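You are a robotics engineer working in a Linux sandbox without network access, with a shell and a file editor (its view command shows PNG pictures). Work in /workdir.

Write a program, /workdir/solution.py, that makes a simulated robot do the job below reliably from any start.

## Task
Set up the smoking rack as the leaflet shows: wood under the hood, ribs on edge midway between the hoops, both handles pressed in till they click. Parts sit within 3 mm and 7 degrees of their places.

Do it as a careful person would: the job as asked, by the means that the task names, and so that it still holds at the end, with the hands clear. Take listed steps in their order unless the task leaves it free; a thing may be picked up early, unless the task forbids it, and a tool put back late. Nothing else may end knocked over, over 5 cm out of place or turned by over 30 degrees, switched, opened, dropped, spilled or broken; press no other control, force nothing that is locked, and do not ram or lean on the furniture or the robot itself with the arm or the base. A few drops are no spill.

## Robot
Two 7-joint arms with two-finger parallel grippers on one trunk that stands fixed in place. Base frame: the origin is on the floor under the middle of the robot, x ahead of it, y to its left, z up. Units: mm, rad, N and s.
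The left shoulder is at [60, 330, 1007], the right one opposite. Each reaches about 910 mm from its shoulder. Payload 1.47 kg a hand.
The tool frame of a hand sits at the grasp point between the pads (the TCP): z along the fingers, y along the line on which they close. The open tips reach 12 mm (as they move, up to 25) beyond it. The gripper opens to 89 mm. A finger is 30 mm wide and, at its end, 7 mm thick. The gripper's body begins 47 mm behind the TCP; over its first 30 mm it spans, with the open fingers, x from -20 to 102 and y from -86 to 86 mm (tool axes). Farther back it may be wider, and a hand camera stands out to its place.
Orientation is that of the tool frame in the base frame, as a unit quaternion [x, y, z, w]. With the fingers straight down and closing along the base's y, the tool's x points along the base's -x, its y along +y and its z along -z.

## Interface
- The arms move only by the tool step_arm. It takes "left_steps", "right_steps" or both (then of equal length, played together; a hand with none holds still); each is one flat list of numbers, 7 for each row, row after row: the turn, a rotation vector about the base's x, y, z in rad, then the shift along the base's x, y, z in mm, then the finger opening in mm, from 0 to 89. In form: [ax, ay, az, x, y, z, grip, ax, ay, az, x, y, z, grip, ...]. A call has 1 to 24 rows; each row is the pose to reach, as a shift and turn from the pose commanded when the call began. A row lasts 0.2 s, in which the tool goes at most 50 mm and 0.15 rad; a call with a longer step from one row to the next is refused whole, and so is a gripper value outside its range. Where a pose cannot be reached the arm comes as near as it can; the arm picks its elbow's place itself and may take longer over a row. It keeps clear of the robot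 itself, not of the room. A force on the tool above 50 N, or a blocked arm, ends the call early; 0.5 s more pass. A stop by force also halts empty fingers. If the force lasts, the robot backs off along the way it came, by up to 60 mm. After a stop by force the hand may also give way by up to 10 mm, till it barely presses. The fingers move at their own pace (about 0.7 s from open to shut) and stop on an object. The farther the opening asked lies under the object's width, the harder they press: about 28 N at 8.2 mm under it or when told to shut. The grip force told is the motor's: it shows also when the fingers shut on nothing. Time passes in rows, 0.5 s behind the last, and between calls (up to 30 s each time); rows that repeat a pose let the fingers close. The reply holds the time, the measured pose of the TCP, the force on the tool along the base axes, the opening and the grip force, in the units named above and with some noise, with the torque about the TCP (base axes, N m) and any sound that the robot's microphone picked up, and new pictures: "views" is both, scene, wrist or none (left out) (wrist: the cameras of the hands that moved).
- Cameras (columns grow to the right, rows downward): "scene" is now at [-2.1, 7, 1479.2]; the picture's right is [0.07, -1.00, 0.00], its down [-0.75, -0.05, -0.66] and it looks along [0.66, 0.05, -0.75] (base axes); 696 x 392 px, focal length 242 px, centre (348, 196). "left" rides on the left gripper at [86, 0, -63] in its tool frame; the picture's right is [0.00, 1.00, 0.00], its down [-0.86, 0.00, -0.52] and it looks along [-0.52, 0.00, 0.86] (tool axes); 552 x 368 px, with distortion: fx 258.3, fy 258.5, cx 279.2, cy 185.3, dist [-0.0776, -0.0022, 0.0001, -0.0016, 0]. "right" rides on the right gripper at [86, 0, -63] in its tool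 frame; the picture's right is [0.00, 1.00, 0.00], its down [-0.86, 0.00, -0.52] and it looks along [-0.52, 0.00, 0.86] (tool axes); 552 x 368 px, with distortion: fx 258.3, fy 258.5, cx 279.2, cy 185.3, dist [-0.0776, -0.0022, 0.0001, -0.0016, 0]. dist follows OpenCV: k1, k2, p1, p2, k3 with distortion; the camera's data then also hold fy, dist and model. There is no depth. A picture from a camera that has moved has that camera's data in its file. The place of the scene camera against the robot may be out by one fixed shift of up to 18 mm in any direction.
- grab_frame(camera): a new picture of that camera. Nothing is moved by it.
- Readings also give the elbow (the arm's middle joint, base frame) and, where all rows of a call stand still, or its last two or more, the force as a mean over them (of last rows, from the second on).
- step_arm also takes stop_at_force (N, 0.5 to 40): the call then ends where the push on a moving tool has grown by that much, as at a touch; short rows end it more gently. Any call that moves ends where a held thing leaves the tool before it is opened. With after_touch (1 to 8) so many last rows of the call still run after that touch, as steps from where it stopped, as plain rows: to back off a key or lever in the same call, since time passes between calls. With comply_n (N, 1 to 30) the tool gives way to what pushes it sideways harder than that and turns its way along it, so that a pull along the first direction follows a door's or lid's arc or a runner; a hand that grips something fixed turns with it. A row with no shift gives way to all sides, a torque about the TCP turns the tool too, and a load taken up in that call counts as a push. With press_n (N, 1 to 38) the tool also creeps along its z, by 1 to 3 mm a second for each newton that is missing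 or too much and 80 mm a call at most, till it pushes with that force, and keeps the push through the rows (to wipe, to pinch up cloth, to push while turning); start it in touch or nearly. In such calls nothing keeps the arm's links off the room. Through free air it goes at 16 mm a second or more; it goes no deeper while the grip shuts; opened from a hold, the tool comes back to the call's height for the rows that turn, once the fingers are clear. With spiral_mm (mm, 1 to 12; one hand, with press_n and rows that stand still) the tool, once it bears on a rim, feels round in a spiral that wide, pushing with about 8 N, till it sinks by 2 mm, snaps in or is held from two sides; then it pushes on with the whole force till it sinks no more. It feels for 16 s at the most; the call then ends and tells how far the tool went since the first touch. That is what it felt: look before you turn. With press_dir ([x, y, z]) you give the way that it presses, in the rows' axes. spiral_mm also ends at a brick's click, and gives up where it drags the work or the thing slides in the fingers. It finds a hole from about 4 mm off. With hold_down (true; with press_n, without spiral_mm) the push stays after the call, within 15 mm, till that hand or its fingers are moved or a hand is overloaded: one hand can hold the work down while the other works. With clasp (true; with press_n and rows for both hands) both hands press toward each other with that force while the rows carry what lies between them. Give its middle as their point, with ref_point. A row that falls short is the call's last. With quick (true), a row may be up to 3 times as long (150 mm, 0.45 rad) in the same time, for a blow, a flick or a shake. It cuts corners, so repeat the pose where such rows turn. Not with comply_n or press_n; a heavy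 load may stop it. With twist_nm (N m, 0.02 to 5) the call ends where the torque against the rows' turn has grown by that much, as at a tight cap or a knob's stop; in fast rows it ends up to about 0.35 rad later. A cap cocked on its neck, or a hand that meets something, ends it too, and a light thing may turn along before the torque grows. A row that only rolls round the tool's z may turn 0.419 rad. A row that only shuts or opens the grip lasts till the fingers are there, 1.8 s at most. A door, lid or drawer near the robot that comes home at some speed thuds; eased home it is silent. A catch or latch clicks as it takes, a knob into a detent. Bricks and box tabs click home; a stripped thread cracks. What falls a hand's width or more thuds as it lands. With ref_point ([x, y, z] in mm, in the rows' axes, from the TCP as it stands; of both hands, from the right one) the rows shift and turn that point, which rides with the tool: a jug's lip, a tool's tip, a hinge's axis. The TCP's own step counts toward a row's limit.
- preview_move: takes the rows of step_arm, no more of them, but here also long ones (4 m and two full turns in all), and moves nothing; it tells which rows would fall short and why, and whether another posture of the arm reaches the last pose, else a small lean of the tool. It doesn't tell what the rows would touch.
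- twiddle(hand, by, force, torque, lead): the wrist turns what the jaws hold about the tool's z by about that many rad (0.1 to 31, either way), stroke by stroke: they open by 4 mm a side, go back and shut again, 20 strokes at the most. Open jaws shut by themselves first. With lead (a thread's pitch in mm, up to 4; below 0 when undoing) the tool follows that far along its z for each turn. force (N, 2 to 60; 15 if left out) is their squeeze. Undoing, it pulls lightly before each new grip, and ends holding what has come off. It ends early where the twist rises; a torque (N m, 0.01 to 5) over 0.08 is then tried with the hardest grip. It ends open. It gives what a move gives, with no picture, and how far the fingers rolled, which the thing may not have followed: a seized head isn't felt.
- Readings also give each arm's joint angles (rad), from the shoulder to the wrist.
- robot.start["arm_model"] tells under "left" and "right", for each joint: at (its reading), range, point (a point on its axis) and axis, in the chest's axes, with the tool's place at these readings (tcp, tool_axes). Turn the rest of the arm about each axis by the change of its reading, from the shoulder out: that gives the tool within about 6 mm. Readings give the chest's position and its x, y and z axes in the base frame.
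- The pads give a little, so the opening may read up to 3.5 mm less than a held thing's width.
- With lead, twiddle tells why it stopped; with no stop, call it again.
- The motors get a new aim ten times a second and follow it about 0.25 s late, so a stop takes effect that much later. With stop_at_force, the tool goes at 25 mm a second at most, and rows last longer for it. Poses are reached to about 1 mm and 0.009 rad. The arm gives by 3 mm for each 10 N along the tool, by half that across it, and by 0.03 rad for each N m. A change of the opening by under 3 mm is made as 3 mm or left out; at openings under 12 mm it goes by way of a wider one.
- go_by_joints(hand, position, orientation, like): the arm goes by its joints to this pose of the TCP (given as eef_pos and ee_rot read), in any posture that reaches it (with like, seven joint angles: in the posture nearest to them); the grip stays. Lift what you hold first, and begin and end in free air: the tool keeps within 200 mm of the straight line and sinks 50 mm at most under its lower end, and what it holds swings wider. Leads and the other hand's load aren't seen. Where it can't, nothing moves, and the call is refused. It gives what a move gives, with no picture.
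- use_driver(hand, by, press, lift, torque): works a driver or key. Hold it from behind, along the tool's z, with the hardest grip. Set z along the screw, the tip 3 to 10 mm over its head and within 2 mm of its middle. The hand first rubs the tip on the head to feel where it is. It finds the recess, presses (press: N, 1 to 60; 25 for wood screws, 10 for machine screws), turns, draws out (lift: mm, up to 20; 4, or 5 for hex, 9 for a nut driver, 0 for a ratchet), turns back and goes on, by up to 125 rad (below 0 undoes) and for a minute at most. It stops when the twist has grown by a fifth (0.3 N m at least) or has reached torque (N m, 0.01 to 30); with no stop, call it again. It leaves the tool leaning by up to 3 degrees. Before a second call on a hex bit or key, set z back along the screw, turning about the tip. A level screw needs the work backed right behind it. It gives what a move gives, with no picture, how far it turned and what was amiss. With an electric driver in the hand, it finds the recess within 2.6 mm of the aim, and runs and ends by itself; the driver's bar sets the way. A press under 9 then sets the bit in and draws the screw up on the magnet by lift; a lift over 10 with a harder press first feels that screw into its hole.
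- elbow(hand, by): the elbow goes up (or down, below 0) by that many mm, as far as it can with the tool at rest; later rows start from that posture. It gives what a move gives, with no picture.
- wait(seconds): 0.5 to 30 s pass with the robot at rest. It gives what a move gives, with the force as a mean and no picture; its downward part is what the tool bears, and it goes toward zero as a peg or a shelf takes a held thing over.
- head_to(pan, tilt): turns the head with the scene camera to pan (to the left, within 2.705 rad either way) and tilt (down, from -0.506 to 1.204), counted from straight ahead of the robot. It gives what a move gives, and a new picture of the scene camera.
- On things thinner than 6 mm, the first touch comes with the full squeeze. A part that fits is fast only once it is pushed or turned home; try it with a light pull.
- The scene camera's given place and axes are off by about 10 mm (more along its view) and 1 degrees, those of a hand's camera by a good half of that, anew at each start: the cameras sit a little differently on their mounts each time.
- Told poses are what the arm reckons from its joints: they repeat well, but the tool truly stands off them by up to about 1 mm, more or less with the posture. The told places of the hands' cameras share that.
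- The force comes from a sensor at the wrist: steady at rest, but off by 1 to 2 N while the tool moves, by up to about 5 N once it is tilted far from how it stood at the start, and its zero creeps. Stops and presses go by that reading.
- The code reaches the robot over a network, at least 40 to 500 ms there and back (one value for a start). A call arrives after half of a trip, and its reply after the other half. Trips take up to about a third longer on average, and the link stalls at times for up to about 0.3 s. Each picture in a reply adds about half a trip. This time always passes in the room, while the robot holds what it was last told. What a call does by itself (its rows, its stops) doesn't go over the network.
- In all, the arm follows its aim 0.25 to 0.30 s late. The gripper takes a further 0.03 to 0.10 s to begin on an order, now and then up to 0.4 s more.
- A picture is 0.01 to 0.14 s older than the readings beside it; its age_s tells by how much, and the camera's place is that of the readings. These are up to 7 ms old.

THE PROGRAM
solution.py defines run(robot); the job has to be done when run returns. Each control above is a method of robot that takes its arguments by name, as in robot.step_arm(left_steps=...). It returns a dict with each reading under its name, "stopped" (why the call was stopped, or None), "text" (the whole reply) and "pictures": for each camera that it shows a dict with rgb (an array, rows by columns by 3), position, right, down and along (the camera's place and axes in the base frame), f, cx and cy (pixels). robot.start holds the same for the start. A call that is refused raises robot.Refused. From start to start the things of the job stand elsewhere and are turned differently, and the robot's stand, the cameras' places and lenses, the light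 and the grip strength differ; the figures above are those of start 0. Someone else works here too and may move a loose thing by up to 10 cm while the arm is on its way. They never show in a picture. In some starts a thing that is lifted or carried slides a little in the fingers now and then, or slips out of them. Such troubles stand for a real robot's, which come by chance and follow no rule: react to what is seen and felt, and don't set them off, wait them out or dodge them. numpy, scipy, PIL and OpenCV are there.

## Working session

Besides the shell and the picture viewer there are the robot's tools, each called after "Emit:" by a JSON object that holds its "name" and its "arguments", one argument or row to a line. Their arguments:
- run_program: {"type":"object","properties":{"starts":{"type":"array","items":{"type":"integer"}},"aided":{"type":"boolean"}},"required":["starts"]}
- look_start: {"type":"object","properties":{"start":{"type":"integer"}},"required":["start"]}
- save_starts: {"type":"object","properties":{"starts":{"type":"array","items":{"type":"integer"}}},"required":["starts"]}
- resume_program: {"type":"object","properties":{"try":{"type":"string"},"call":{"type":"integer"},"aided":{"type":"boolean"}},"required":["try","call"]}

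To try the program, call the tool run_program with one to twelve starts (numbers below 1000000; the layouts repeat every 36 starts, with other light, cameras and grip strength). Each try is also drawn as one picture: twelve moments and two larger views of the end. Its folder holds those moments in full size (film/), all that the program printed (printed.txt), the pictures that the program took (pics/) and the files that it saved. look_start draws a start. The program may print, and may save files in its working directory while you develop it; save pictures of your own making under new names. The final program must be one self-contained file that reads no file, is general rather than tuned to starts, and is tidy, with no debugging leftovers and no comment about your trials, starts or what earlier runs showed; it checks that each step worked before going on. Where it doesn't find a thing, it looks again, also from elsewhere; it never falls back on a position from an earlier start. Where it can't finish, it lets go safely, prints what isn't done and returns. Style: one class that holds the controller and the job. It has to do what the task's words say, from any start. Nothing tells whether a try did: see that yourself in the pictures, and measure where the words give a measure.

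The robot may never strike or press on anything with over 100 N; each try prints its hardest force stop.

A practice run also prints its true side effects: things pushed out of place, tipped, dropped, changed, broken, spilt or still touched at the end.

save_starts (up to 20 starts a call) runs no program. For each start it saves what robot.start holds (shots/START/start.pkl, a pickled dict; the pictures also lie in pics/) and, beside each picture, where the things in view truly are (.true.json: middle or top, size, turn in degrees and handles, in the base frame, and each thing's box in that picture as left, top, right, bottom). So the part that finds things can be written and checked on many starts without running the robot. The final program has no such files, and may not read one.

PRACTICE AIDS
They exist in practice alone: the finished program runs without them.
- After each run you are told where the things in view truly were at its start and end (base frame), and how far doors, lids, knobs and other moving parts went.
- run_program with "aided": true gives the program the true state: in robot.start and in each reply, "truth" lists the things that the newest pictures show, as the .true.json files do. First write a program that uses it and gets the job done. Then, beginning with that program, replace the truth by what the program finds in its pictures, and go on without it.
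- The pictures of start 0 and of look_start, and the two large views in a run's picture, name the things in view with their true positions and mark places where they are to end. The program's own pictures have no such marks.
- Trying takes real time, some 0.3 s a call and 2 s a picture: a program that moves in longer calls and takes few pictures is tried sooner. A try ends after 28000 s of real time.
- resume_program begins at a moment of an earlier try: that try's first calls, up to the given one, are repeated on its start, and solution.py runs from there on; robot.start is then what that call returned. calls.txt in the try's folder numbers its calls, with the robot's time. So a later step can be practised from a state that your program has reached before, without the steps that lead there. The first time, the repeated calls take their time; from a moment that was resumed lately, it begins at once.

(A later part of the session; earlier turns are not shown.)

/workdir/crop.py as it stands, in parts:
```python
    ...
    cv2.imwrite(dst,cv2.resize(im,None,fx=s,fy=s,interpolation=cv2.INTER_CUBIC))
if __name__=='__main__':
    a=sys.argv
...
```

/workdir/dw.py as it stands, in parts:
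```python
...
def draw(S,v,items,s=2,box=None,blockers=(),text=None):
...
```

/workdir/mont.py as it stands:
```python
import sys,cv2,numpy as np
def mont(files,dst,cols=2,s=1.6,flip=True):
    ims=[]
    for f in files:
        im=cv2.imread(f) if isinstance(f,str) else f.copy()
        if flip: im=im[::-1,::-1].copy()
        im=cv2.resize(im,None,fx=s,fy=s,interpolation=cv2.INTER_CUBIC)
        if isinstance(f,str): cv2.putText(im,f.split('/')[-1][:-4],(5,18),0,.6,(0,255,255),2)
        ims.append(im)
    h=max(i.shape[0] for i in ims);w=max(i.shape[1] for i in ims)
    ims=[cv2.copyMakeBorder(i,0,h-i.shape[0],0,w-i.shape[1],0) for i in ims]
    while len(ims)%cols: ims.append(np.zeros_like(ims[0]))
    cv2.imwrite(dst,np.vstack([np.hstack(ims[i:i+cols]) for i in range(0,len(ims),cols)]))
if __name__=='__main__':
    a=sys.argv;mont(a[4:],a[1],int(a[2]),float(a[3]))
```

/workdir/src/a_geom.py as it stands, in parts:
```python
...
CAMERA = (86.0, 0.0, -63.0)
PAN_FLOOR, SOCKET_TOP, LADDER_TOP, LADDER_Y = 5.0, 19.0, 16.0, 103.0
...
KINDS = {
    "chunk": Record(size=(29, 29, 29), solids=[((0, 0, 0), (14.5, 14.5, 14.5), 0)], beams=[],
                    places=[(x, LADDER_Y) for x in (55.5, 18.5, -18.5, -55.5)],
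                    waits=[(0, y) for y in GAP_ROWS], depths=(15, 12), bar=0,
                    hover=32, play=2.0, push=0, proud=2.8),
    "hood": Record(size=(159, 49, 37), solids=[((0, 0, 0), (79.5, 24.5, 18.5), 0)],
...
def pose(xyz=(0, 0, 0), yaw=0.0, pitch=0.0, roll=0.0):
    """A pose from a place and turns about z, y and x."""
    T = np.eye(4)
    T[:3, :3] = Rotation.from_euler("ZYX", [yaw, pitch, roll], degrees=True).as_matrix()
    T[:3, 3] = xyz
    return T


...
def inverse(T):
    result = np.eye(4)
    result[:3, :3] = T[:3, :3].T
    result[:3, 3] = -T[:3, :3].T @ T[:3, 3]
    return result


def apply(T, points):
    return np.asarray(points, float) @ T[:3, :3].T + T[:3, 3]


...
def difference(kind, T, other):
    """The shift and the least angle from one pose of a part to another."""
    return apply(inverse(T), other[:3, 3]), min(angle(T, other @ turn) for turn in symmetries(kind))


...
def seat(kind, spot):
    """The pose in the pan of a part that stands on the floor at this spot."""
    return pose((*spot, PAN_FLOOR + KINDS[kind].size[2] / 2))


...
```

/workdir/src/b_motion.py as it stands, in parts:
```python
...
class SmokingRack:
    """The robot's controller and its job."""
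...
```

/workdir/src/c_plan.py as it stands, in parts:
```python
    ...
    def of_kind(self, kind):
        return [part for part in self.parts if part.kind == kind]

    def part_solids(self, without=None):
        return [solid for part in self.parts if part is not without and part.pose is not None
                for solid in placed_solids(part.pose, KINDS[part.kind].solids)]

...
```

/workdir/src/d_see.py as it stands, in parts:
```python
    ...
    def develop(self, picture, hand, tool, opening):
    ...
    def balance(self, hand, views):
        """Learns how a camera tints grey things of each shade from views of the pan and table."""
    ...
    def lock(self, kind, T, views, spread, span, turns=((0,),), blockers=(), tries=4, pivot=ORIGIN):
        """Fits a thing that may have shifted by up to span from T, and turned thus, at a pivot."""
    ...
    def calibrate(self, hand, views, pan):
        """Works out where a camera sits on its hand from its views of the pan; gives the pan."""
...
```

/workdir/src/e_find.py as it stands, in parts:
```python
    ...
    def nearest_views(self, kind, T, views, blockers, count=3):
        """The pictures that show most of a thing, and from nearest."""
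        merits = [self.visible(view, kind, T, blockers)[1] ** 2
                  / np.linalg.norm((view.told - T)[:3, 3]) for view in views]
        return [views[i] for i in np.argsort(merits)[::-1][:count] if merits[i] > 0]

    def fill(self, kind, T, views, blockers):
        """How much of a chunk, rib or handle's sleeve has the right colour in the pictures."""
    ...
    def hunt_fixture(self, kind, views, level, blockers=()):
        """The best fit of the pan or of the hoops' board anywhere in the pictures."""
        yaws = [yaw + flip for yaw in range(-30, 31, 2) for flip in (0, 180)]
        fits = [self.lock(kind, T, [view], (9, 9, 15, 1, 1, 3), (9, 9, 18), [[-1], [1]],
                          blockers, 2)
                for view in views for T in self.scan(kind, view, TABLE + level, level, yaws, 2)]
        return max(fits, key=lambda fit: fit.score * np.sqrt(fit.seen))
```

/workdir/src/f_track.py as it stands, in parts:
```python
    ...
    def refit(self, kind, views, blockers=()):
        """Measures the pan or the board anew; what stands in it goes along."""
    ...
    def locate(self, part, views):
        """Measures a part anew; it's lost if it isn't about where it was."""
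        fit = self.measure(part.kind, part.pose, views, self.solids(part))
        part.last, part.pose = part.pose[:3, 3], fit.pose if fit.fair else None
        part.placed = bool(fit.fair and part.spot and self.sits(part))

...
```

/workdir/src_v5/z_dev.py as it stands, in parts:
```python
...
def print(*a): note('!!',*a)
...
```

View /workdir/runs/033_start134/film.png

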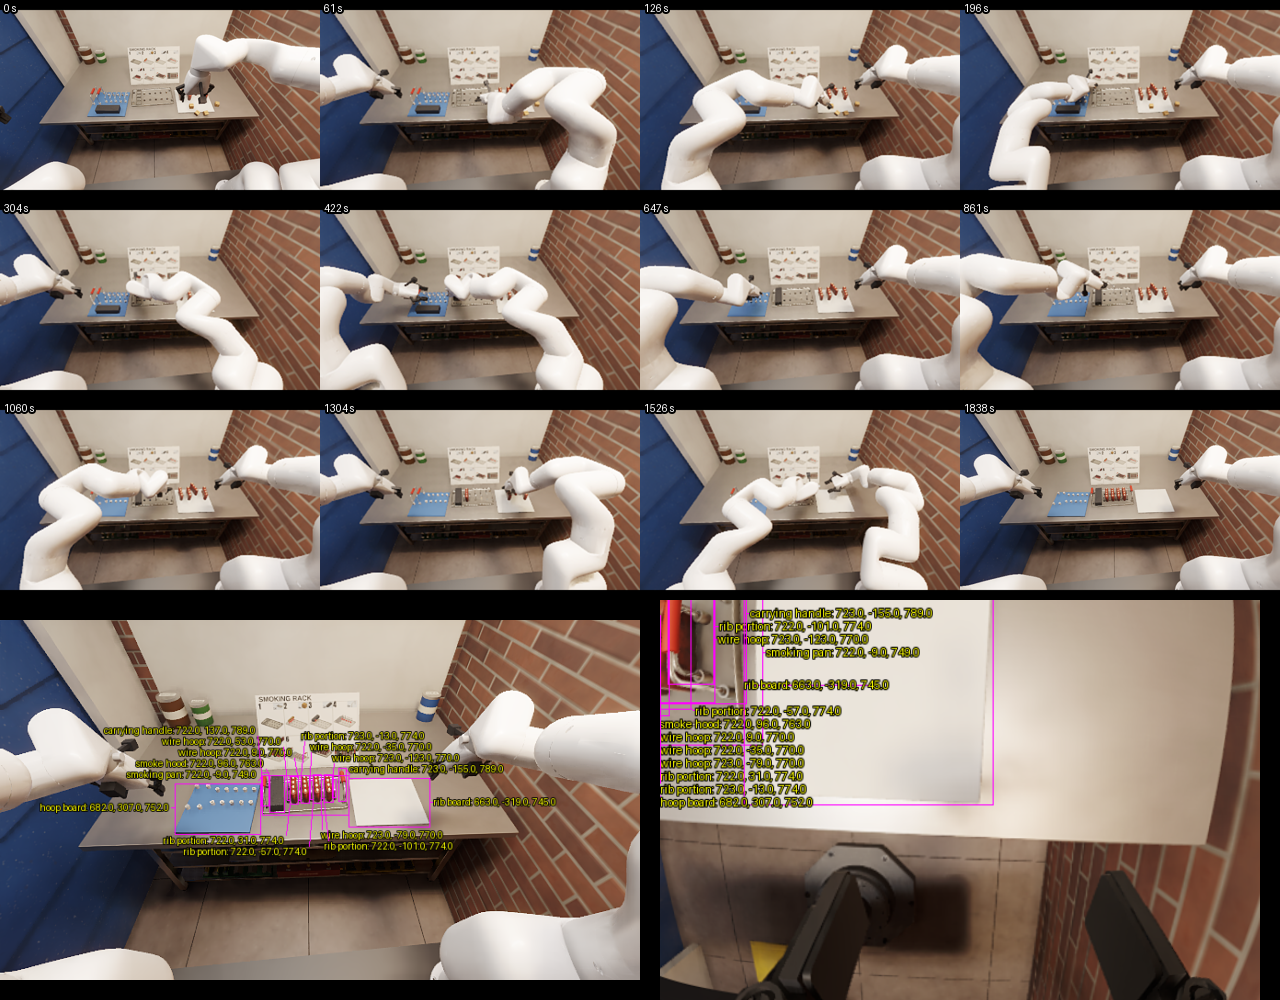

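```bash
cd /workdir && cat t30.py; echo ------; cat src/z_dev.py | head -80; ls runs/033_start134/pics | wc -l; ls runs/033_start134/pics | tail -34; cat runs/033_start134/printed.txt; tail -3 runs/033_start134/calls.txt
```

```text
from dw import *
for d in sorted(glob.glob('runs/'+sys.argv[1]+'*')):
    R=Run(d[5:]);print(d);rows={}
    for p in R.log:
        t={x['name']:x for x in p['truth'] or []}
        if 'smoke hood' in t and 'smoking pan' in t and p['parts'][4][2]:
            P=pose(t['smoking pan']['centre'],t['smoking pan']['yaw']+90)
            if P[:3,1]@p['pan'][:3,1]<0: P=P@pose(yaw=180)
            y=(np.array(t['smoke hood']['centre'])-P[:3,3])@p['pan'][:3,:3]
            rows.setdefault((R.S.parts[p['move'][0]].kind,p['spot'][1],'after' if 'inspect' in p['tag'] else 'in'),[]).append(y[:2]-(0,103))
    print('  ',' '.join('%s%d%s %s'%(k[0][:2],k[1],k[2][0],np.mean(v,0)) for k,v in rows.items()))
------


import pickle,sys,time,builtins,traceback
DROPS={}
SHOVE={}
np.set_printoptions(precision=1,suppress=True,linewidth=200)
NAME={'hickory chunk':'chunk','smoke hood':'hood','wire hoop':'hoop','rib portion':'rib','carrying handle':'handle','smoking pan':'pan'}
_f=open('notes.txt','w')
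def note(*a): builtins.print(*a,file=_f,flush=True)
def print(*a): note('!!',*a)
class Dev(SmokingRack):
    log=[];n=0;mv=None;tr=[];prev=[];aim=np.eye(4);fits=[]
    def call(s,control,**k):
        s.n+=1
        try: r=super().call(control,**k)
        except s.robot.Refused as e: note('   [%d] REFUSED'%s.n,control,[f.name for f in traceback.extract_stack()[-6:-1]],str(e)[:200]);raise
        if r.get('heard') or (r.get('stopped') and 'stop_at_force' not in k) or 'left the tool' in str(r.get('stopped')): note('   [%d]'%s.n,sys._getframe(2).f_code.co_name,sys._getframe(3).f_code.co_name,r.get('heard'),r.get('stopped'))
        return r
    def err(s,kind,T):
        c=[t for t in s.tr if t.kind==kind]
        if T is None or not c: return '-'
        t=min(c,key=lambda t:np.linalg.norm((t.pose-T)[:3,3]));per=90 if kind=='chunk' else 180
        d=apply(inverse(t.pose),T[:3,3])
        if np.abs(d).max()>40: return '- far'
        return '%s y%.0f t%.0f/%d'%(d,(heading(T)-heading(t.pose)+per/2)%per-per/2,tilt(T),t.tilt)
    def truth(s,views): s.tr=[t for v in views for t in v.tr]
    def snap(s,hand):
        v=super().snap(hand);p=dict(s.state['pictures'][hand]);del p['rgb']
        st=[f.name for f in traceback.extract_stack()[-8:-1] if f.name not in('<listcomp>','run','advance','<module>')];st=list(dict.fromkeys(st))
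        s.tr=v.tr=[Record(kind=NAME[t['name']],pose=pose(t['centre'],t['yaw']+90),tilt=t['tilt']) for t in s.state.get('truth') or [] if t['name'] in NAME]
        for t in s.tr:
            if t.kind=='pan': t.pose[2,3]=740
        p.update(n=s.n,hand=hand,tag='.'.join(st[-4:]),tool=v.tool,other=s.tool(OTHER[hand]),oopen=s.opening(OTHER[hand]),open=s.opening(hand),truth=s.state.get('truth'),mount=dict(s.mount),grey=s.grey,pan=s.pan,board=s.board,
                 parts=[(q.kind,q.pose,q.placed and q.spot) for q in s.all],spot=s.mv and s.mv.spot,move=s.mv and ([q is s.mv.part for q in s.all].index(True),s.mv.grasp.tool,s.mv.hand),grasp=s.mv and s.mv.grasp,held=getattr(s.mv,'held',None))
        s.log.append(p);v.n=s.n
        if 'in_hand' not in st and 'hand_over' not in st:
            for t in s.tr:
                own=[q.pose for q in s.parts if q.kind==t.kind and q.pose is not None] if t.kind!='pan' else [s.pan]*(s.pan is not None and s.board is not None)
                if own and len(own)==(1 if t.kind=='pan' else len(KINDS[t.kind].places)) and min(np.linalg.norm((T-t.pose)[:3,3]) for T in own)>6:
                    key=(t.kind,tuple(t.pose[:3,3]))
                    if key not in s.prev: s.prev.append(key);note('   [%d] SURPRISE'%s.n,p['tag'],t.kind,t.pose[:3,3],'tilt',t.tilt,'by %.0f'%min(np.linalg.norm((T-t.pose)[:3,3]) for T in own))
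        return v
    def measure(s,kind,T,views,b):
        s.f=super().measure(kind,T,views,b);return s.f
    def locate(s,part,views):
        super().locate(part,views);f=s.f;s.truth(views)
        off=apply(inverse(s.pan@seat(part.kind,part.spot)),f.pose[:3,3]) if part.spot else ''
        note('  locate[%d]'%views[0].n,len(views),part.kind,'%.2f %.1f %.2f'%(f.score,f.seen,f.fill),s.err(part.kind,f.pose),off,'' if f.fair else 'BAD')
    def fit(s,*a,**k):
        f=super().fit(*a,**k)
        if a[3][0]==.7: s.kept=f
        return f
    def lock(s,*a,**k):
        s.l=super().lock(*a,**k);return s.l
    def still_there(s,part,v):
        r=super().still_there(part,v);note('  still[%d]'%v.n,part.kind,'%.2f'%s.l.score,vector(inverse(part.pose)@s.l.pose),'' if r else 'ALARM');return r
    def refit(s,kind,views,b=()):
        old=getattr(s,kind);s.l=None;super().refit(kind,views,b)
        if s.l: note('  refit[%d]'%views[0].n,sys._getframe(1).f_code.co_name,kind,'%.2f %.1f'%(s.l.score,s.l.seen),vector(inverse(old)@getattr(s,kind))[[0,1,2,5]],s.err(kind,s.pan) if kind=='pan' else '')
    def gauge(s,m,views):
        t0=time.time();super().gauge(m,views);h=m.held;t=s.tool(m.hand);s.truth(views);b=m.grasp.beam
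        note('  inhand[%d]'%s.n,m.part.kind+str(len(views)),vector(inverse(b)@m.grasp.tool@h@b),'err',s.err(m.part.kind,t@h),'nominal',s.err(m.part.kind,t@inverse(m.grasp.tool)),'sc %.2f %.2f'%(s.kept.score,s.l.score),'rel',apply(inverse(s.pan@m.goal),(t@h)[:3,3]) if m.goal is not None else np.zeros(3),'%.0fs'%(time.time()-t0))
    def next_move(s,kind):
        if SHOVE.get(kind): SHOVE[kind]-=1;return None
        return super().next_move(kind)
    def plan_shove(s,part):
        r=super().plan_shove(part);note(' SHOVE[%d]'%s.n,part.kind,part.pose[:3,3],r and (r.hand,tool_angles(r.start),r.by));return r
    def can_put(s,m):
        r=super().can_put(m)
        if not r: note('  CROOKED')
        return r
    def lay_down(s,m):
        super().lay_down(m);note('  LAID[%d]'%s.n,s.tool(m.hand)[:3,3])
    def travel(s,h,goal,hang=25.):
        try: super().travel(h,goal,hang)
        finally:
            if s.miss(h,goal)>8: note('   [%d] SHORT'%s.n,[f.name for f in traceback.extract_stack()[-4:-1]],h,goal[:3,3],tool_angles(goal),'%.0f'%s.miss(h,goal),np.array(s.state[h+'_joint angles']))
    def squeeze(s,h,w):
        n=s.n;s.got=[];r=super().squeeze(h,w)
        if not r or s.mv.fallen: note('  squeeze[%d]'%n,h,w,s.got[0],r,'tip z %.1f'%apply(s.tool(h),hand_points(w))[:,2].min())
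440
883_left.json
883_left.png
887_right.json
887_right.png
891_right.json
891_right.png
901_left.json
901_left.png
905_left.json
905_left.png
910_left.json
910_left.png
914_left.json
914_left.png
922_left.json
922_left.png
927_left.json
927_left.png
934_left.json
934_left.png
937_right.json
937_right.png
943_right.json
943_right.png
951_left.json
951_left.png
957_right.json
957_right.png
963_right.json
963_right.png
972_left.json
972_left.png
976_left.json
976_left.png
chunk: the arm was stopped on its way
hoop: the arm was stopped on its way
hoop: it slipped out
The rack is set up.
998 1833.1 s grab_frame
999 1835.6 s step_arm
1000 1838.1 s go_by_joints
```

```bash
cd /workdir && cat dw.py | head -80; f=$(ls runs/033_start134/pics/*.json | tail -1); echo $f; cat $f | head -c 1500; grep -v -E "^[0-9]+ [0-9.]+ s [a-z_]+$" runs/033_start134/calls.txt | head
```

```text
"""Offline access to dev runs (018 on)."""
import pickle,glob,time,sys
from mont import mont
exec(''.join(open('src/'+f+'.py').read() for f in ('a_geom','a_vision','a_edges','b_motion','c_plan','d_see','e_find','f_track','g_job')))
np.set_printoptions(precision=1,suppress=True,linewidth=170)
NAME={'hickory chunk':'chunk','smoke hood':'hood','wire hoop':'hoop','rib portion':'rib','carrying handle':'handle','smoking pan':'pan','hoop board':'board'}
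class Run:
    def __init__(s,run):
        s.dir=sorted(glob.glob(f'runs/{run}'))[-1];s.log=pickle.load(open(s.dir+'/log.pkl','rb'));s.S=SmokingRack(Record(start={}));s.by={p['n']:p for p in s.log};s.cache={}
        fs=sorted((f for f in glob.glob('data/'+s.dir[5:]+'/*.png') if '/000_' not in f),key=lambda f:int(f.split('/')[-1].split('_')[0]))[-len(s.log):];s.file=dict(zip(s.by,fs))
    def view(s,n):
        if n in s.cache: return s.cache[n]
        p=dict(s.by[n]);p['rgb']=cv2.imread(s.file[n])[...,::-1]
        v=s.S.develop(p,p['hand'],p['tool'],p['open']);v.p=p;v.n=n;v.tag=p['tag']
        v.truth=[Record(kind=NAME[t['name']],pose=pose(t['centre'],t['yaw']+90),tilt=t['tilt']) for t in p['truth'] or [] if t['name'] in NAME]
        for t in v.truth:
            if t.kind=='pan': t.pose[2,3]=740
        if len(s.cache)>30: s.cache.clear()
        s.cache[n]=v;return v
    def at(s,n):
        p=s.by[n];S=s.S;S.mount=dict(p['mount']);S.grey=p['grey'];S.pan=p['pan'];S.board=p['board']
        for q,(k,T,pl) in zip(S.parts,p['parts']): q.pose=T;q.place=pl
        return S
    def tagged(s,*t): return [p['n'] for p in s.log if any(x in p['tag'] for x in t)]
def draw(S,v,items,s=2,box=None,blockers=(),text=None):
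    im=cv2.resize(np.ascontiguousarray(v.p['rgb'][...,::-1]),None,fx=s,fy=s,interpolation=cv2.INTER_CUBIC);U=[]
    for kind,T in items:
        if kind is None: continue
        rows,_=S.visible(v,kind,T,list(blockers));uv=pixels(v,apply(inverse(S.camera(v))@T,rows[:,:3]));U.append(uv)
        for q,c in zip((uv+.5)*s-.5,rows[:,6]): cv2.circle(im,(int(q[0]*16),int(q[1]*16)),12,(0,255,0) if c else (255,0,255),-1,cv2.LINE_AA,4)
    if isinstance(box,int):
        c=pixels(v,apply(inverse(S.camera(v)),items[0][1][:3,3]));x,y=np.clip(c-box/2,0,[552-box,368-box]).astype(int);box=(x,y,x+box,y+box)
    if box is not None: im=im[int(box[1]*s):int(box[3]*s),int(box[0]*s):int(box[2]*s)].copy()
    im=im[::-1,::-1].copy()
    if text: cv2.putText(im,text,(3,13),0,.45,(0,255,255),1)
    return im
def near(kind,T,truth): return min((t for t in truth if t.kind==kind),key=lambda t:np.linalg.norm((t.pose-T)[:3,3]),default=None)
def err(kind,T,truth):
    t=near(kind,T,truth)
    if t is None or np.linalg.norm((t.pose-T)[:3,3])>40: return 'none'
    per=90 if kind=='chunk' else 180
    return '%s y%.1f t%.0f/%d'%(np.round(apply(inverse(t.pose),T[:3,3]),1),(heading(T)-heading(t.pose)+per/2)%per-per/2,tilt(T),t.tilt%90 if kind=='chunk' else t.tilt)
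runs/033_start134/pics/976_left.json
{"position": [688.1, 71.9, 963.6], "right": [0.0142, -0.9999, -0.0006], "down": [-0.9999, -0.0142, 0.0016], "along": [-0.0016, 0.0005, -1.0], "f": 258.3, "cx": 279.2, "cy": 185.3, "fy": 258.5, "dist": [-0.0776, -0.0022, 0.0001, -0.0016, 0], "model": "radial", "age_s": 0.022}
```

```bash
cd /workdir && cat > seq.py <<'E'
import sys
L=[l.split() for l in open(f'runs/{sys.argv[1]}/calls.txt')]
s='';t0=0
for n,t,_,c,*r in L:
    n=int(n);t=float(t)
    if n%100==1: s+='\n%4d '%n
    elif n%10==1: s+=' '
    ch={'go_by_joints':'j','step_arm':'.','grab_frame':'P'}.get(c,'?')
    s+=ch if t-t0<15 else '#';t0=t
print(s)
E
python3 seq.py 033_start134; python3 seq.py 033_start132; ls runs/033_start134/pics/*.png | sed 's/.*\///;s/.png//' | tr '\n' ' ' | cut -c1-2500
```

```text
   1 jjjPjPjPjP jPjjPjPjPj PjP#PjjPjj PjjPjPjjPj PjjPjjPjP# PjP.j....P ....P...jj j.PjPjPjPj .P.j.P.j.. P..P...jj.
 101 Pj.P...... .j.j.PjP.j jPjP.j.... .P...P...j j.Pj.P.... ...j.j.PjP jPjP.j.... P..P...j.P j.P....... j.j.PjPjPj
 201 P.j...P... .P...jj.Pj .P.......j .j.PjPjj.P .j.P..j... ..P.P...j. Pj.P...... .j.j.Pj.P. j.P.j.P..j ..P...P...
 301 jj.Pj.P.j. P.......P. j.P.j.P... .j.j.PjP.j .P.j.P..j. ....P..P.. .j.Pj.P.j. P.......P. j.P.j.P... .j.j.PjP.j
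 401 .P.j.P..j. ..P.P...jj jPjPjPjP#P jPjPjPj.j. .......jj. P.PP.....j j.Pj..P.j. P.......P. jjjj.P.jjj j.P....j.j
 501 .PjPjj.P.j .P..j..P.. ..P...j.Pj .P.j.P.... ...j.jj.Pj PjPjPjPjP. j.j..P.P.. ..Pj.P.j.P ....j.j.Pj Pjj.P.j.P.
 601 .j.....P.P ...j.Pj.P. j.P......P .j.P.j.P.. ..jj.PjP.j jPjP.j.... P..P...j.P j.P....... jj.PjPjPjP .j.P....P.
 701 ..j.Pj.P.. .....jj.Pj PjPjP.j.P. P...j.Pj.P .......jj. PjPjPjP.j. P.P...j.Pj .P.......j j.PjPjj.P. j.P..j...P
 801 .P...j.Pj. P.j.P..... ..P.j.P.j. P....j.j.. P.j.P.jj.P .j.P..j... .P....P... j.Pj.P.jjj .P.......P .jjj.P.jjj
 901 .P....jj.. P.j.P.jj.. .......jj. .........j ..P.j.P.j. P.j.P.jj.. P.j.P.j.P. j.P.j.P.j. P.j.P.j.P. jj.P.j.P.j

   1 jjjPjPjPjP jPjjPjPjPj PjPjPjjPjj PjjPjPjjPj PjjPjjPjP# PjP.j..P.. ..P...j.Pj .P.......j .j.PjP.jjP jP.j.....P
 101 ..P...j.Pj .P......j. j.PjPjPjP. j.....P.P. ..jj.Pj.P. ......j.j. PjPjPjP.j. ..P.P...j. Pj.P...... .j.j.PjPjj
 201 .P.j.P..j. ..P....P.. .j.Pj.P... ....j.j.Pj P.j.P.j.P. j.j.....P. ...P...jj. Pj.P.jjj.P .......P.j jj.P.jjj.P
 301 ....j.j.Pj Pjj.P.j.P. .j..P...P. ..jj.Pj.P. j.P....... P.j.P.j.P. ...j.j.PjP .j.P.j.P.. j...P.P... .jj.PjPjPj
 401 Pj.P.j.P.. j.....P..P ...j.Pj.P. j.P....... P.j.P.j.P. ...j.j.PjP .j.P.j.P.. j..P.P.... jj.PjPjPjP j.P.j.P..j
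 501 ..P.P...j. Pj.P.j.P.. .....P.j.P .j.P....jj .PjP.j.P.j .P..j..P.. P...j.Pj.P .j.P.....P .j.P.j.P.. ..jj.PjP.j
 601 jPjP.j.... P..P...j.P j.P....... jj.PjPjjPj P.j....P.. ..P...jj.P j.P....... jj.PjPjPjP .j..P..P.. .j.Pj.P...
 701 ....jj.PjP jPjP.j...P ..P...j.Pj .P.......j j.PjPjj.P. j.P..j..P. .P...j.Pj. P.j.P..... ..P.j.P.j. P....j.jj.
 801 .P.j.P.jj. P.j.P..j.. P.P...jj.P jPjPj.P#Pj PjPjP.j... ........jj jjj.P.PP.. ...j.jjj.P .PP.....jj j.Pj..P.jj
 901 j.P....... P.jjj.P.jj j.P....j.j ..P.j.P.jj .........j j......... .j..P.j.P. jj..P.j.P. j.P.j.P.jj .P.j.P.jj.
1001 P.j.P.j.P. j.P.jj.P.j .P.j
000_left 000_right 000_scene 005_left 007_left 010_left 012_left 015_left 018_right 021_right 023_right 026_right 028_right 031_right 034_right 038_right 042_right 045_right 049_left 051_left 056_left 059_left 062_left 065_left 067_left 075_left 081_left 092_left 094_left 096_left 098_left 1005_left 1009_left 1013_left 1017_left 1023_right 1028_right 102_left 1032_right 1036_right 1040_right 1044_right 1048_right 1052_right 1057_left 1061_left 106_left 112_left 115_left 124_left 127_right 141_left 143_left 148_right 150_right 159_right 163_right 171_right 174_left 188_right 190_right 192_right 194_right 202_right 205_right 212_right 215_left 228_right 231_right 233_right 235_right 241_right 247_right 254_right 258_left 271_right 273_right 277_left 281_left 291_left 293_left 299_left 303_right 316_left 319_left 323_left 327_left 334_left 338_left 345_left 348_right 353_right 361_left 365_right 370_right 379_left 381_left 385_left 389_left 399_left 402_left 408_left 411_right 416_right 424_left 428_right 432_right 442_left 444_left 448_left 452_left 460_left 462_left 469_right 471_right 473_right 475_right 478_right 480_right 482_right 484_right 500_right 502_right 503_left 512_right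 516_left 521_left 529_right 536_left 543_left 553_right 555_right 559_left 563_left 569_left 574_left 580_left 584_right 588_right 601_left 603_left 605_left 607_left 609_left 612_left 619_right 621_right 626_right 629_left 633_left 643_right 645_right 649_left 653_left 662_left 664_left 670_left 673_right 677_right 685_left 689_right 693_right 701_left 703_left 707_right 709_right 717_right 720_right 726_right 729_left 740_right 742_right 744_right 746_right 750_right 756_right 762_right 765_left 776_right 778_right 780_right 782_right 786_right 788_right 794_right 798_left 809_right 811_right 813_right 815_right 819_right 821_right 827_right 830_left 842_right 844_right 848_left 852_left 859_left 861_left 867_left 870_right 874_right 883_left 887_right 891_right 901_left 905_left 910_left 914_left 922_left 927_left 934_left 937_right 943_right 951_left 957_right 963_right 972_left 976_left 
```

```bash
cd /workdir && cat > endcheck.py <<'E'
"""Measures the end state of unaided runs from their own pictures."""
from dw import *
import json
CT=np.eye(4);CT[:3,:3]=Rotation.from_matrix(np.c_[(0,1,0),(-.856,0,-.517),(-.517,0,.856)]).as_matrix();CT[:3,3]=CAMERA
def load(S,f):
    p=json.load(open(f.replace('data/','runs/').replace('/'+f.split('/')[-1],'/pics/'+f.split('/')[-1])[:-4]+'.json'));p['rgb']=cv2.imread(f)[...,::-1]
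    C=pose(p['position']);C[:3,:3]=Rotation.from_matrix(np.c_[p['right'],p['down'],p['along']]).as_matrix()
    v=S.develop(p,f.split('_')[-1][:-4],C@inverse(CT),89);v.p=p;v.n=int(f.split('/')[-1].split('_')[0]);return v
def setup(run):
    S=SmokingRack(Record(start={}))
    fs=sorted((f for f in glob.glob(f'data/{run}/*.png') if '/000_' not in f),key=lambda f:int(f.split('/')[-1].split('_')[0]))
    views=[load(S,f) for f in fs[:10]];S.pan=S.hunt_fixture('pan',views,SOCKET_TOP).pose
    for hand,i in(('right',10),('left',15)):
        close=[load(S,f) for f in fs[i:i+5]];S.balance(hand,close)
        close+=S.nearest_views('pan',S.pan,[v for v in views if v.hand==hand],[],2);S.pan=S.calibrate(hand,close,S.pan)
    S.board=pose((0,0,0));return S,fs
if __name__=='__main__':
  for d in sorted(glob.glob('data/'+sys.argv[1])):
    S,fs=setup(d[5:]);V=[load(S,f) for f in fs[-14:]];print(d,flush=True)
    for kind in KINDS:
        for q,spot in zip(S.of_kind(kind),KINDS[kind].places):
            if kind!='chunk': q.spot=spot;q.pose=S.pan@seat(kind,spot)
    f=S.lock('pan',S.pan,V[:4],(5,5,.3,.03,.03,2),(12,6,0),blockers=S.part_solids());S.pan=f.pose
    for q in S.parts:
        if q.spot: q.pose=S.pan@seat(q.kind,q.spot)
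    out=[]
    for i in range(0,14,2):
        vs=V[i:i+2];S.refit('pan',vs);kind='hood' if i==0 else 'rib' if i<10 else 'handle'
        q=min(S.of_kind(kind),key=lambda q:abs(q.pose[1,3]-np.mean([v.told[1,3] for v in vs])))
        S.locate(q,vs);sh,t=difference(kind,S.pan@seat(kind,q.spot),q.pose);out.append('%s%d %s %.1f'%(kind[:2],q.spot[1],sh,t))
    print('  pan',S.pan[:2,3],' | '.join(out),flush=True)
E
(timeout 570 python3 endcheck.py '033_start13[24]' > /tmp/e1.txt 2>&1 &); timeout 570 python3 endcheck.py '033_start1[23][0139]' > /tmp/e2.txt 2>&1; cat /tmp/e1.txt /tmp/e2.txt
```

```text
data/033_start132
  pan [702.9 -28.6] ho103 [ 0.6  0.7 -0.9] 0.1 | ri-4 [ 0.4 -1.   0.4] 0.4 | ri-92 [0.7 0.1 0.2] 0.1 | ri40 [ 0.2  0.6 -0.5] 0.4 | ri-48 [ 0.2 -0.1  0.2] 0.4 | ha-146 [-0.   0.1  0.1] 0.3 | ha146 [-0.2 -0.2 -0.2] 0.4
data/033_start134
  pan [722.2  -7.3] ho103 [ 0.2  1.6 -1. ] 0.3 | ri40 [-0.2 -0.1 -0.1] 0.4 | ri-48 [-0.1 -0.1  0.1] 0.1 | ri-92 [-0.4 -0.1 -0.1] 0.5 | ri-4 [ 0.7  0.4 -0.2] 0.8 | ha-146 [0.3 0.1 0.1] 0.3 | ha146 [-0.2 -0.  -0.3] 0.5
data/033_start129
  pan [696.3  51.2] ho103 [ 0.5  0.3 -0.6] 0.1 | ri-48 [-0.8 -0.2  0.7] 0.3 | ri-4 [ 0.8 -0.5  0.3] 0.3 | ri40 [-0.5 -0.6  0.5] 0.1 | ri-92 [-0.1 -0.6 -0.2] 0.4 | ha146 [-0.2 -0.1  0.3] 0.8 | ha-146 [-0.1 -0.2 -0.5] 0.3
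data/033_start130
  pan [694.8 -22.6] ho103 [-0.2  0.3 -1. ] 0.1 | ri-92 [-0.1  0.1  0.3] 0.3 | ri-48 [0.5 0.5 0.4] 0.2 | ri40 [ 0.2  0.9 -0.2] 0.3 | ri-4 [ 0.2 -0.4  0.4] 0.2 | ha-146 [ 0.1  0.3 -0. ] 0.4 | ha146 [-0.1 -0.1 -0.2] 0.6
data/033_start131
  pan [ 697.1 -104.5] ho103 [ 0.4  0.2 -0.5] 0.2 | ri-48 [-0.2 -0.5  0. ] 0.2 | ri40 [ 0.3  0.7 -0.1] 0.3 | ri-4 [ 0.5 -0.8 -0. ] 0.2 | ri-92 [ 0.2 -0.2 -0.2] 0.2 | ha146 [-0.2  0.  -0.3] 0.6 | ha-146 [0.1 0.1 0.2] 0.6
data/033_start133
  pan [686.3  -3.6] ho103 [ 0.4  0.1 -0.8] 0.2 | ri-4 [ 0.8 -1.7  0.6] 0.5 | ri-92 [ 0.2 -1.4 -0.2] 0.1 | ri-48 [ 0.  -0.8  0.1] 0.3 | ri40 [ 0.1 -0.4  0.3] 0.2 | ha-146 [-0.1 -0.1  0.4] 0.3 | ha146 [-0.2 -0.2 -0.1] 0.8
```

```bash
cd /workdir && cp solution.py solution_final.py && cp solution.py solution_fallback.py && sed -n 64,73p runs/033_start134/calls.txt && sed -n 414,423p runs/033_start134/calls.txt && sed -n 822,831p runs/033_start132/calls.txt && cat > solution.py <<'E'
def run(robot):
    s = robot.start
    print(s["stopped"], "|", s.get("heard"), "|", s["left_opening"], s["right_opening"], s["left_ft_force"], s["right_ft_force"], s["left_eef_pos"], s["right_eef_pos"])
E
```

```text
64 147.7 s step_arm
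65 148.1 s grab_frame
66 150.4 s step_arm
67 152.7 s step_arm
68 154.2 s step_arm
69 156.3 s go_by_joints
70 158.5 s go_by_joints
71 161.9 s go_by_joints
72 165.0 s step_arm
73 165.4 s grab_frame
414 760.3 s step_arm
415 760.7 s grab_frame
416 762.8 s step_arm
417 765.1 s step_arm
418 766.8 s step_arm
419 769.1 s go_by_joints
420 771.4 s go_by_joints
421 774.0 s go_by_joints
422 774.4 s grab_frame
423 776.9 s go_by_joints
822 1208.3 s step_arm
823 1208.3 s grab_frame
824 1210.0 s step_arm
825 1212.1 s step_arm
826 1213.4 s step_arm
827 1214.9 s go_by_joints
828 1216.4 s go_by_joints
829 1218.4 s step_arm
830 1218.5 s grab_frame
831 1220.4 s go_by_joints
```

Emit:
{"name": "resume_program", "arguments": {
  "try": "033_start134",
  "call": 69
}}

```text
start 134: the program ran to its end; ended at 156 s after 0 calls; force stops 0; side effects: none; picture: runs/034_start134/film.png
truly, at the start (base frame, mm): smoking pan middle [727.0, -9.0, 749.0], turned -90.0 degrees; hickory chunk middle [527.0, -310.0, 760.0], turned 42.0 degrees; hickory chunk middle [589.0, -285.0, 764.0], turned -93.0 degrees; hickory chunk middle [522.0, -369.0, 759.0], turned -79.0 degrees; hickory chunk middle [600.0, -482.0, 754.0], turned 71.0 degrees; smoke hood middle [607.0, 303.0, 768.0], turned -5.0 degrees; wire hoop middle [718.0, 189.0, 775.0], turned -95.0 degrees; wire hoop middle [721.0, 225.0, 775.0], turned -95.0 degrees; wire hoop middle [724.0, 261.0, 775.0], turned -95.0 degrees; wire hoop middle [727.0, 297.0, 775.0], turned -95.0 degrees; wire hoop middle [730.0, 333.0, 775.0], turned -95.0 degrees; rib portion middle [707.0, -228.0, 779.0], turned -91.0 degrees; rib portion middle [704.0, -290.0, 779.0], turned -93.0 degrees; rib portion middle [750.0,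 -343.0, 779.0], turned 104.0 degrees; rib portion middle [698.0, -414.0, 779.0], turned -97.0 degrees; carrying handle middle [733.0, 375.0, 794.0], turned -95.0 degrees
truly, at the end (base frame, mm): smoking pan middle [727.0, -9.0, 749.0], turned -90.0 degrees; hickory chunk middle [864.0, 137.0, 754.0], turned -7.0 degrees; hickory chunk middle [589.0, -285.0, 764.0], turned -93.0 degrees; hickory chunk middle [522.0, -369.0, 759.0], turned -79.0 degrees; hickory chunk middle [600.0, -482.0, 754.0], turned 71.0 degrees; smoke hood middle [607.0, 303.0, 768.0], turned -5.0 degrees; wire hoop middle [718.0, 189.0, 775.0], turned -95.0 degrees; wire hoop middle [721.0, 225.0, 775.0], turned -95.0 degrees; wire hoop middle [724.0, 261.0, 775.0], turned -95.0 degrees; wire hoop middle [727.0, 297.0, 775.0], turned -95.0 degrees; wire hoop middle [730.0, 333.0, 775.0], turned -95.0 degrees; rib portion middle [707.0, -228.0, 779.0], turned -91.0 degrees; rib portion middle [704.0, -290.0, 779.0], turned -93.0 degrees; rib portion middle [750.0, -343.0, 779.0], turned 104.0 degrees; rib portion middle [698.0, -414.0, 779.0], turned -97.0 degrees; carrying handle middle [733.0, 375.0, 794.0], turned -95.0 degrees
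stopped (left hand): the held thing left the tool; the commanded pose is now the measured one | thud | 18.9 88.8 [-0.1, 0.8, 0.2] [0.2, 0.2, -0.3] [775.4, 88.3, 887.0] [540.8, -429.5, 979.9]
```

Emit:
{"name": "resume_program", "arguments": {
  "try": "033_start134",
  "call": 419
}}

```text
start 134: the program ran to its end; ended at 764 s after 0 calls; force stops 0; side effects: none; picture: runs/035_start134/film.png
truly, at the start (base frame, mm): smoking pan middle [727.0, -9.0, 749.0], turned -90.0 degrees; hickory chunk middle [527.0, -310.0, 760.0], turned 42.0 degrees; hickory chunk middle [589.0, -285.0, 764.0], turned -93.0 degrees; hickory chunk middle [522.0, -369.0, 759.0], turned -79.0 degrees; hickory chunk middle [600.0, -482.0, 754.0], turned 71.0 degrees; smoke hood middle [607.0, 303.0, 768.0], turned -5.0 degrees; wire hoop middle [718.0, 189.0, 775.0], turned -95.0 degrees; wire hoop middle [721.0, 225.0, 775.0], turned -95.0 degrees; wire hoop middle [724.0, 261.0, 775.0], turned -95.0 degrees; wire hoop middle [727.0, 297.0, 775.0], turned -95.0 degrees; wire hoop middle [730.0, 333.0, 775.0], turned -95.0 degrees; rib portion middle [707.0, -228.0, 779.0], turned -91.0 degrees; rib portion middle [704.0, -290.0, 779.0], turned -93.0 degrees; rib portion middle [750.0, -343.0, 779.0], turned 104.0 degrees; rib portion middle [698.0, -414.0, 779.0], turned -97.0 degrees; carrying handle middle [733.0, 375.0, 794.0], turned -95.0 degrees
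truly, at the end (base frame, mm): smoking pan middle [725.0, -8.0, 749.0], turned -90.0 degrees; hickory chunk middle [671.0, 36.0, 765.0], turned 56.0 degrees; hickory chunk middle [707.0, 95.0, 759.0], turned -90.0 degrees; hickory chunk middle [669.0, 95.0, 759.0], turned -90.0 degrees; hickory chunk middle [743.0, 94.0, 759.0], turned -74.0 degrees; smoke hood middle [725.0, 96.0, 763.0], turned -90.0 degrees; wire hoop middle [724.0, -122.0, 770.0], turned -90.0 degrees; wire hoop middle [721.0, 225.0, 775.0], turned -95.0 degrees; wire hoop middle [724.0, 261.0, 775.0], turned -95.0 degrees; wire hoop middle [725.0, -78.0, 770.0], turned -90.0 degrees; wire hoop middle [730.0, 333.0, 775.0], turned -95.0 degrees; rib portion middle [707.0, -228.0, 779.0], turned -91.0 degrees; rib portion middle [704.0, -290.0, 779.0], turned -93.0 degrees; rib portion middle [750.0, -343.0, 779.0], turned 104.0 degrees; rib portion middle [698.0, -414.0, 779.0], turned -97.0 degrees; carrying handle middle [733.0, 375.0, 794.0], turned -95.0 degrees
None | None | 0.0 88.8 [-0.2, 0.6, -0.1] [0.1, 0.5, 0.1] [719.0, -33.1, 931.2] [539.6, -430.4, 979.7]
```

Emit:
{"name": "resume_program", "arguments": {
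  "try": "033_start132",
  "call": 826
}}

```text
start 132: the program ran to its end; ended at 1213 s after 0 calls; force stops 0; side effects: none; picture: runs/036_start132/film.png
truly, at the start (base frame, mm): smoking pan middle [707.0, -29.0, 749.0], turned -84.0 degrees; hickory chunk middle [584.0, -120.0, 754.0], turned -155.0 degrees; hickory chunk middle [562.0, -326.0, 754.0], turned -34.0 degrees; hickory chunk middle [579.0, -472.0, 760.0], turned 61.0 degrees; smoke hood middle [581.0, 276.0, 768.0], turned 0.0 degrees; wire hoop middle [702.0, 172.0, 775.0], turned -90.0 degrees; wire hoop middle [701.0, 208.0, 775.0], turned -90.0 degrees; wire hoop middle [701.0, 244.0, 775.0], turned -90.0 degrees; wire hoop middle [701.0, 280.0, 775.0], turned -90.0 degrees; wire hoop middle [701.0, 316.0, 775.0], turned -90.0 degrees; rib portion middle [738.0, -249.0, 779.0], turned -83.0 degrees; rib portion middle [733.0, -294.0, 779.0], turned -81.0 degrees; rib portion middle [767.0, -357.0, 779.0], turned 104.0 degrees; rib portion middle [751.0, -445.0, 779.0], turned 139.0 degrees; carrying handle middle [701.0, 358.0, 794.0], turned -90.0 degrees; carrying handle middle [700.0, 402.0, 794.0], turned -90.0 degrees
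truly, at the end (base frame, mm): smoking pan middle [703.0, -29.0, 749.0], turned -85.0 degrees; hickory chunk middle [749.0, 79.0, 759.0], turned -174.0 degrees; smoke hood middle [693.0, 75.0, 763.0], turned 95.0 degrees; wire hoop middle [714.0, -142.0, 770.0], turned -84.0 degrees; wire hoop middle [705.0, -55.0, 770.0], turned -84.0 degrees; wire hoop middle [701.0, -11.0, 770.0], turned -85.0 degrees; wire hoop middle [710.0, -98.0, 770.0], turned -84.0 degrees; wire hoop middle [697.0, 33.0, 770.0], turned -85.0 degrees; rib portion middle [712.0, -120.0, 774.0], turned -85.0 degrees; rib portion middle [708.0, -77.0, 774.0], turned -84.0 degrees; rib portion middle [699.0, 12.0, 774.0], turned 96.0 degrees; rib portion middle [704.0, -34.0, 774.0], turned 95.0 degrees; carrying handle middle [787.0, 369.0, 804.0], turned -86.0 degrees; carrying handle middle [717.0, -174.0, 790.0], turned -84.0 degrees; hoop board middle [656.0, 286.0, 752.0], turned -90.0 degrees; rib board middle [706.0, -345.0, 745.0], turned -85.0 degrees
stopped in row 2 (left hand): the held thing left the tool; the commanded pose is now the measured one | None | 6.8 88.8 [0.6, -0.1, 0.0] [0.4, 0.3, -0.3] [696.9, 358.1, 930.8] [539.8, -430.0, 980.2]
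```

```bash
cd /workdir && cp solution_final.py solution.py && md5sum solution.py && cat > woodcheck.py <<'E'
from endcheck import *
tiles=[]
for d in sorted(glob.glob('data/'+sys.argv[1])):
    S,fs=setup(d[5:]);L=apply(S.pan,(0,LADDER_Y,0));pairs=[];prev=None
    for f in fs[20:130]:
        p=json.load(open(f.replace('data/','runs/').replace('/'+f.split('/')[-1],'/pics/'+f.split('/')[-1])[:-4]+'.json'))
        ok=p['along'][2]<-.99 and abs(p['position'][2]-963)<8 and np.hypot(*(np.array(p['position'])-L)[:2])<130
        if ok and prev: pairs.append((prev,f));prev=None
        else: prev=f if ok else None
    for pr in pairs[::-1]:
        vs=[load(S,f) for f in pr]
        if np.mean([S.fill('chunk',S.pan@seat('chunk',s),vs,[]) for s in KINDS['chunk'].places])>.3: break
    for q,spot in zip(S.of_kind('chunk'),KINDS['chunk'].places): q.spot=spot;q.pose=S.pan@seat('chunk',spot)
    S.refit('pan',vs);out=[]
    for q in S.of_kind('chunk'):
        S.locate(q,vs)
        if q.pose is None: out.append('LOST');continue
        sh,t=difference('chunk',S.pan@seat('chunk',q.spot),q.pose);out.append('%s %.1f'%(sh,t))
    print(d,vs[0].n,' | '.join(out),flush=True)
    cv2.imwrite('/tmp/wood_%s.png'%d[-3:],draw(S,vs[1],[(None,S.pan@pose((0,LADDER_Y,20)))],s=1.5,box=260,text=d[-3:]))
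E
(timeout 570 python3 woodcheck.py '033_start13[234]' > /tmp/e1.txt 2>&1 &); timeout 570 python3 woodcheck.py '033_start1[23][019]' > /tmp/e2.txt 2>&1; sleep 20; cat /tmp/e1.txt /tmp/e2.txt; python3 -c "
import cv2,glob,numpy as np
t=[cv2.imread(f) for f in sorted(glob.glob('/tmp/wood_*.png'))]
cv2.imwrite('/workdir/wood_a.png',np.vstack([np.hstack(t[:3]),np.hstack(t[3:6])]))"
```

```text
b748b800c2269c16e7ae96f17bfaf36b  solution.py
data/033_start132 225 [ 0.1 -0.3 -1.5] 1.6 | [-1.  -0.2 -0.7] 0.3 | [ 1.1  0.3 -0.8] 1.2 | [ 0.2  0.9 -1. ] 0.6
data/033_start133 233 [ 0.4 -0.3 -1.1] 0.1 | [-0.6 -0.6 -0.5] 0.1 | [-1.6 -0.3 -0.7] 1.3 | [-1.2  0.1 -1.7] 0.9
data/033_start134 271 [-0.4  0.6 -1.2] 1.4 | [-0.6  0.1 -1.1] 0.2 | [-0.   0.3 -1. ] 0.1 | [ 0.3 -0.1 -0.6] 0.8
data/033_start129 227 [-0.2  0.1 -0.4] 0.2 | [ 0.7 -0.2  0. ] 0.3 | [ 0.1 -0.4 -0.6] 0.1 | [ 0.8 -0.4 -0.8] 0.2
data/033_start130 227 [ 1.1 -0.3 -2. ] 0.9 | [ 0.2 -0.7 -1.2] 0.1 | [-0.8  0.2 -1.5] 0.3 | [-0.8  0.1 -1.6] 0.3
data/033_start131 228 [ 1.   0.5 -1.5] 0.7 | [-2.1 -0.2 -1.5] 0.2 | [ 0.4  0.2 -1.3] 1.3 | [-0.8 -1.3 -1.3] 0.2
```

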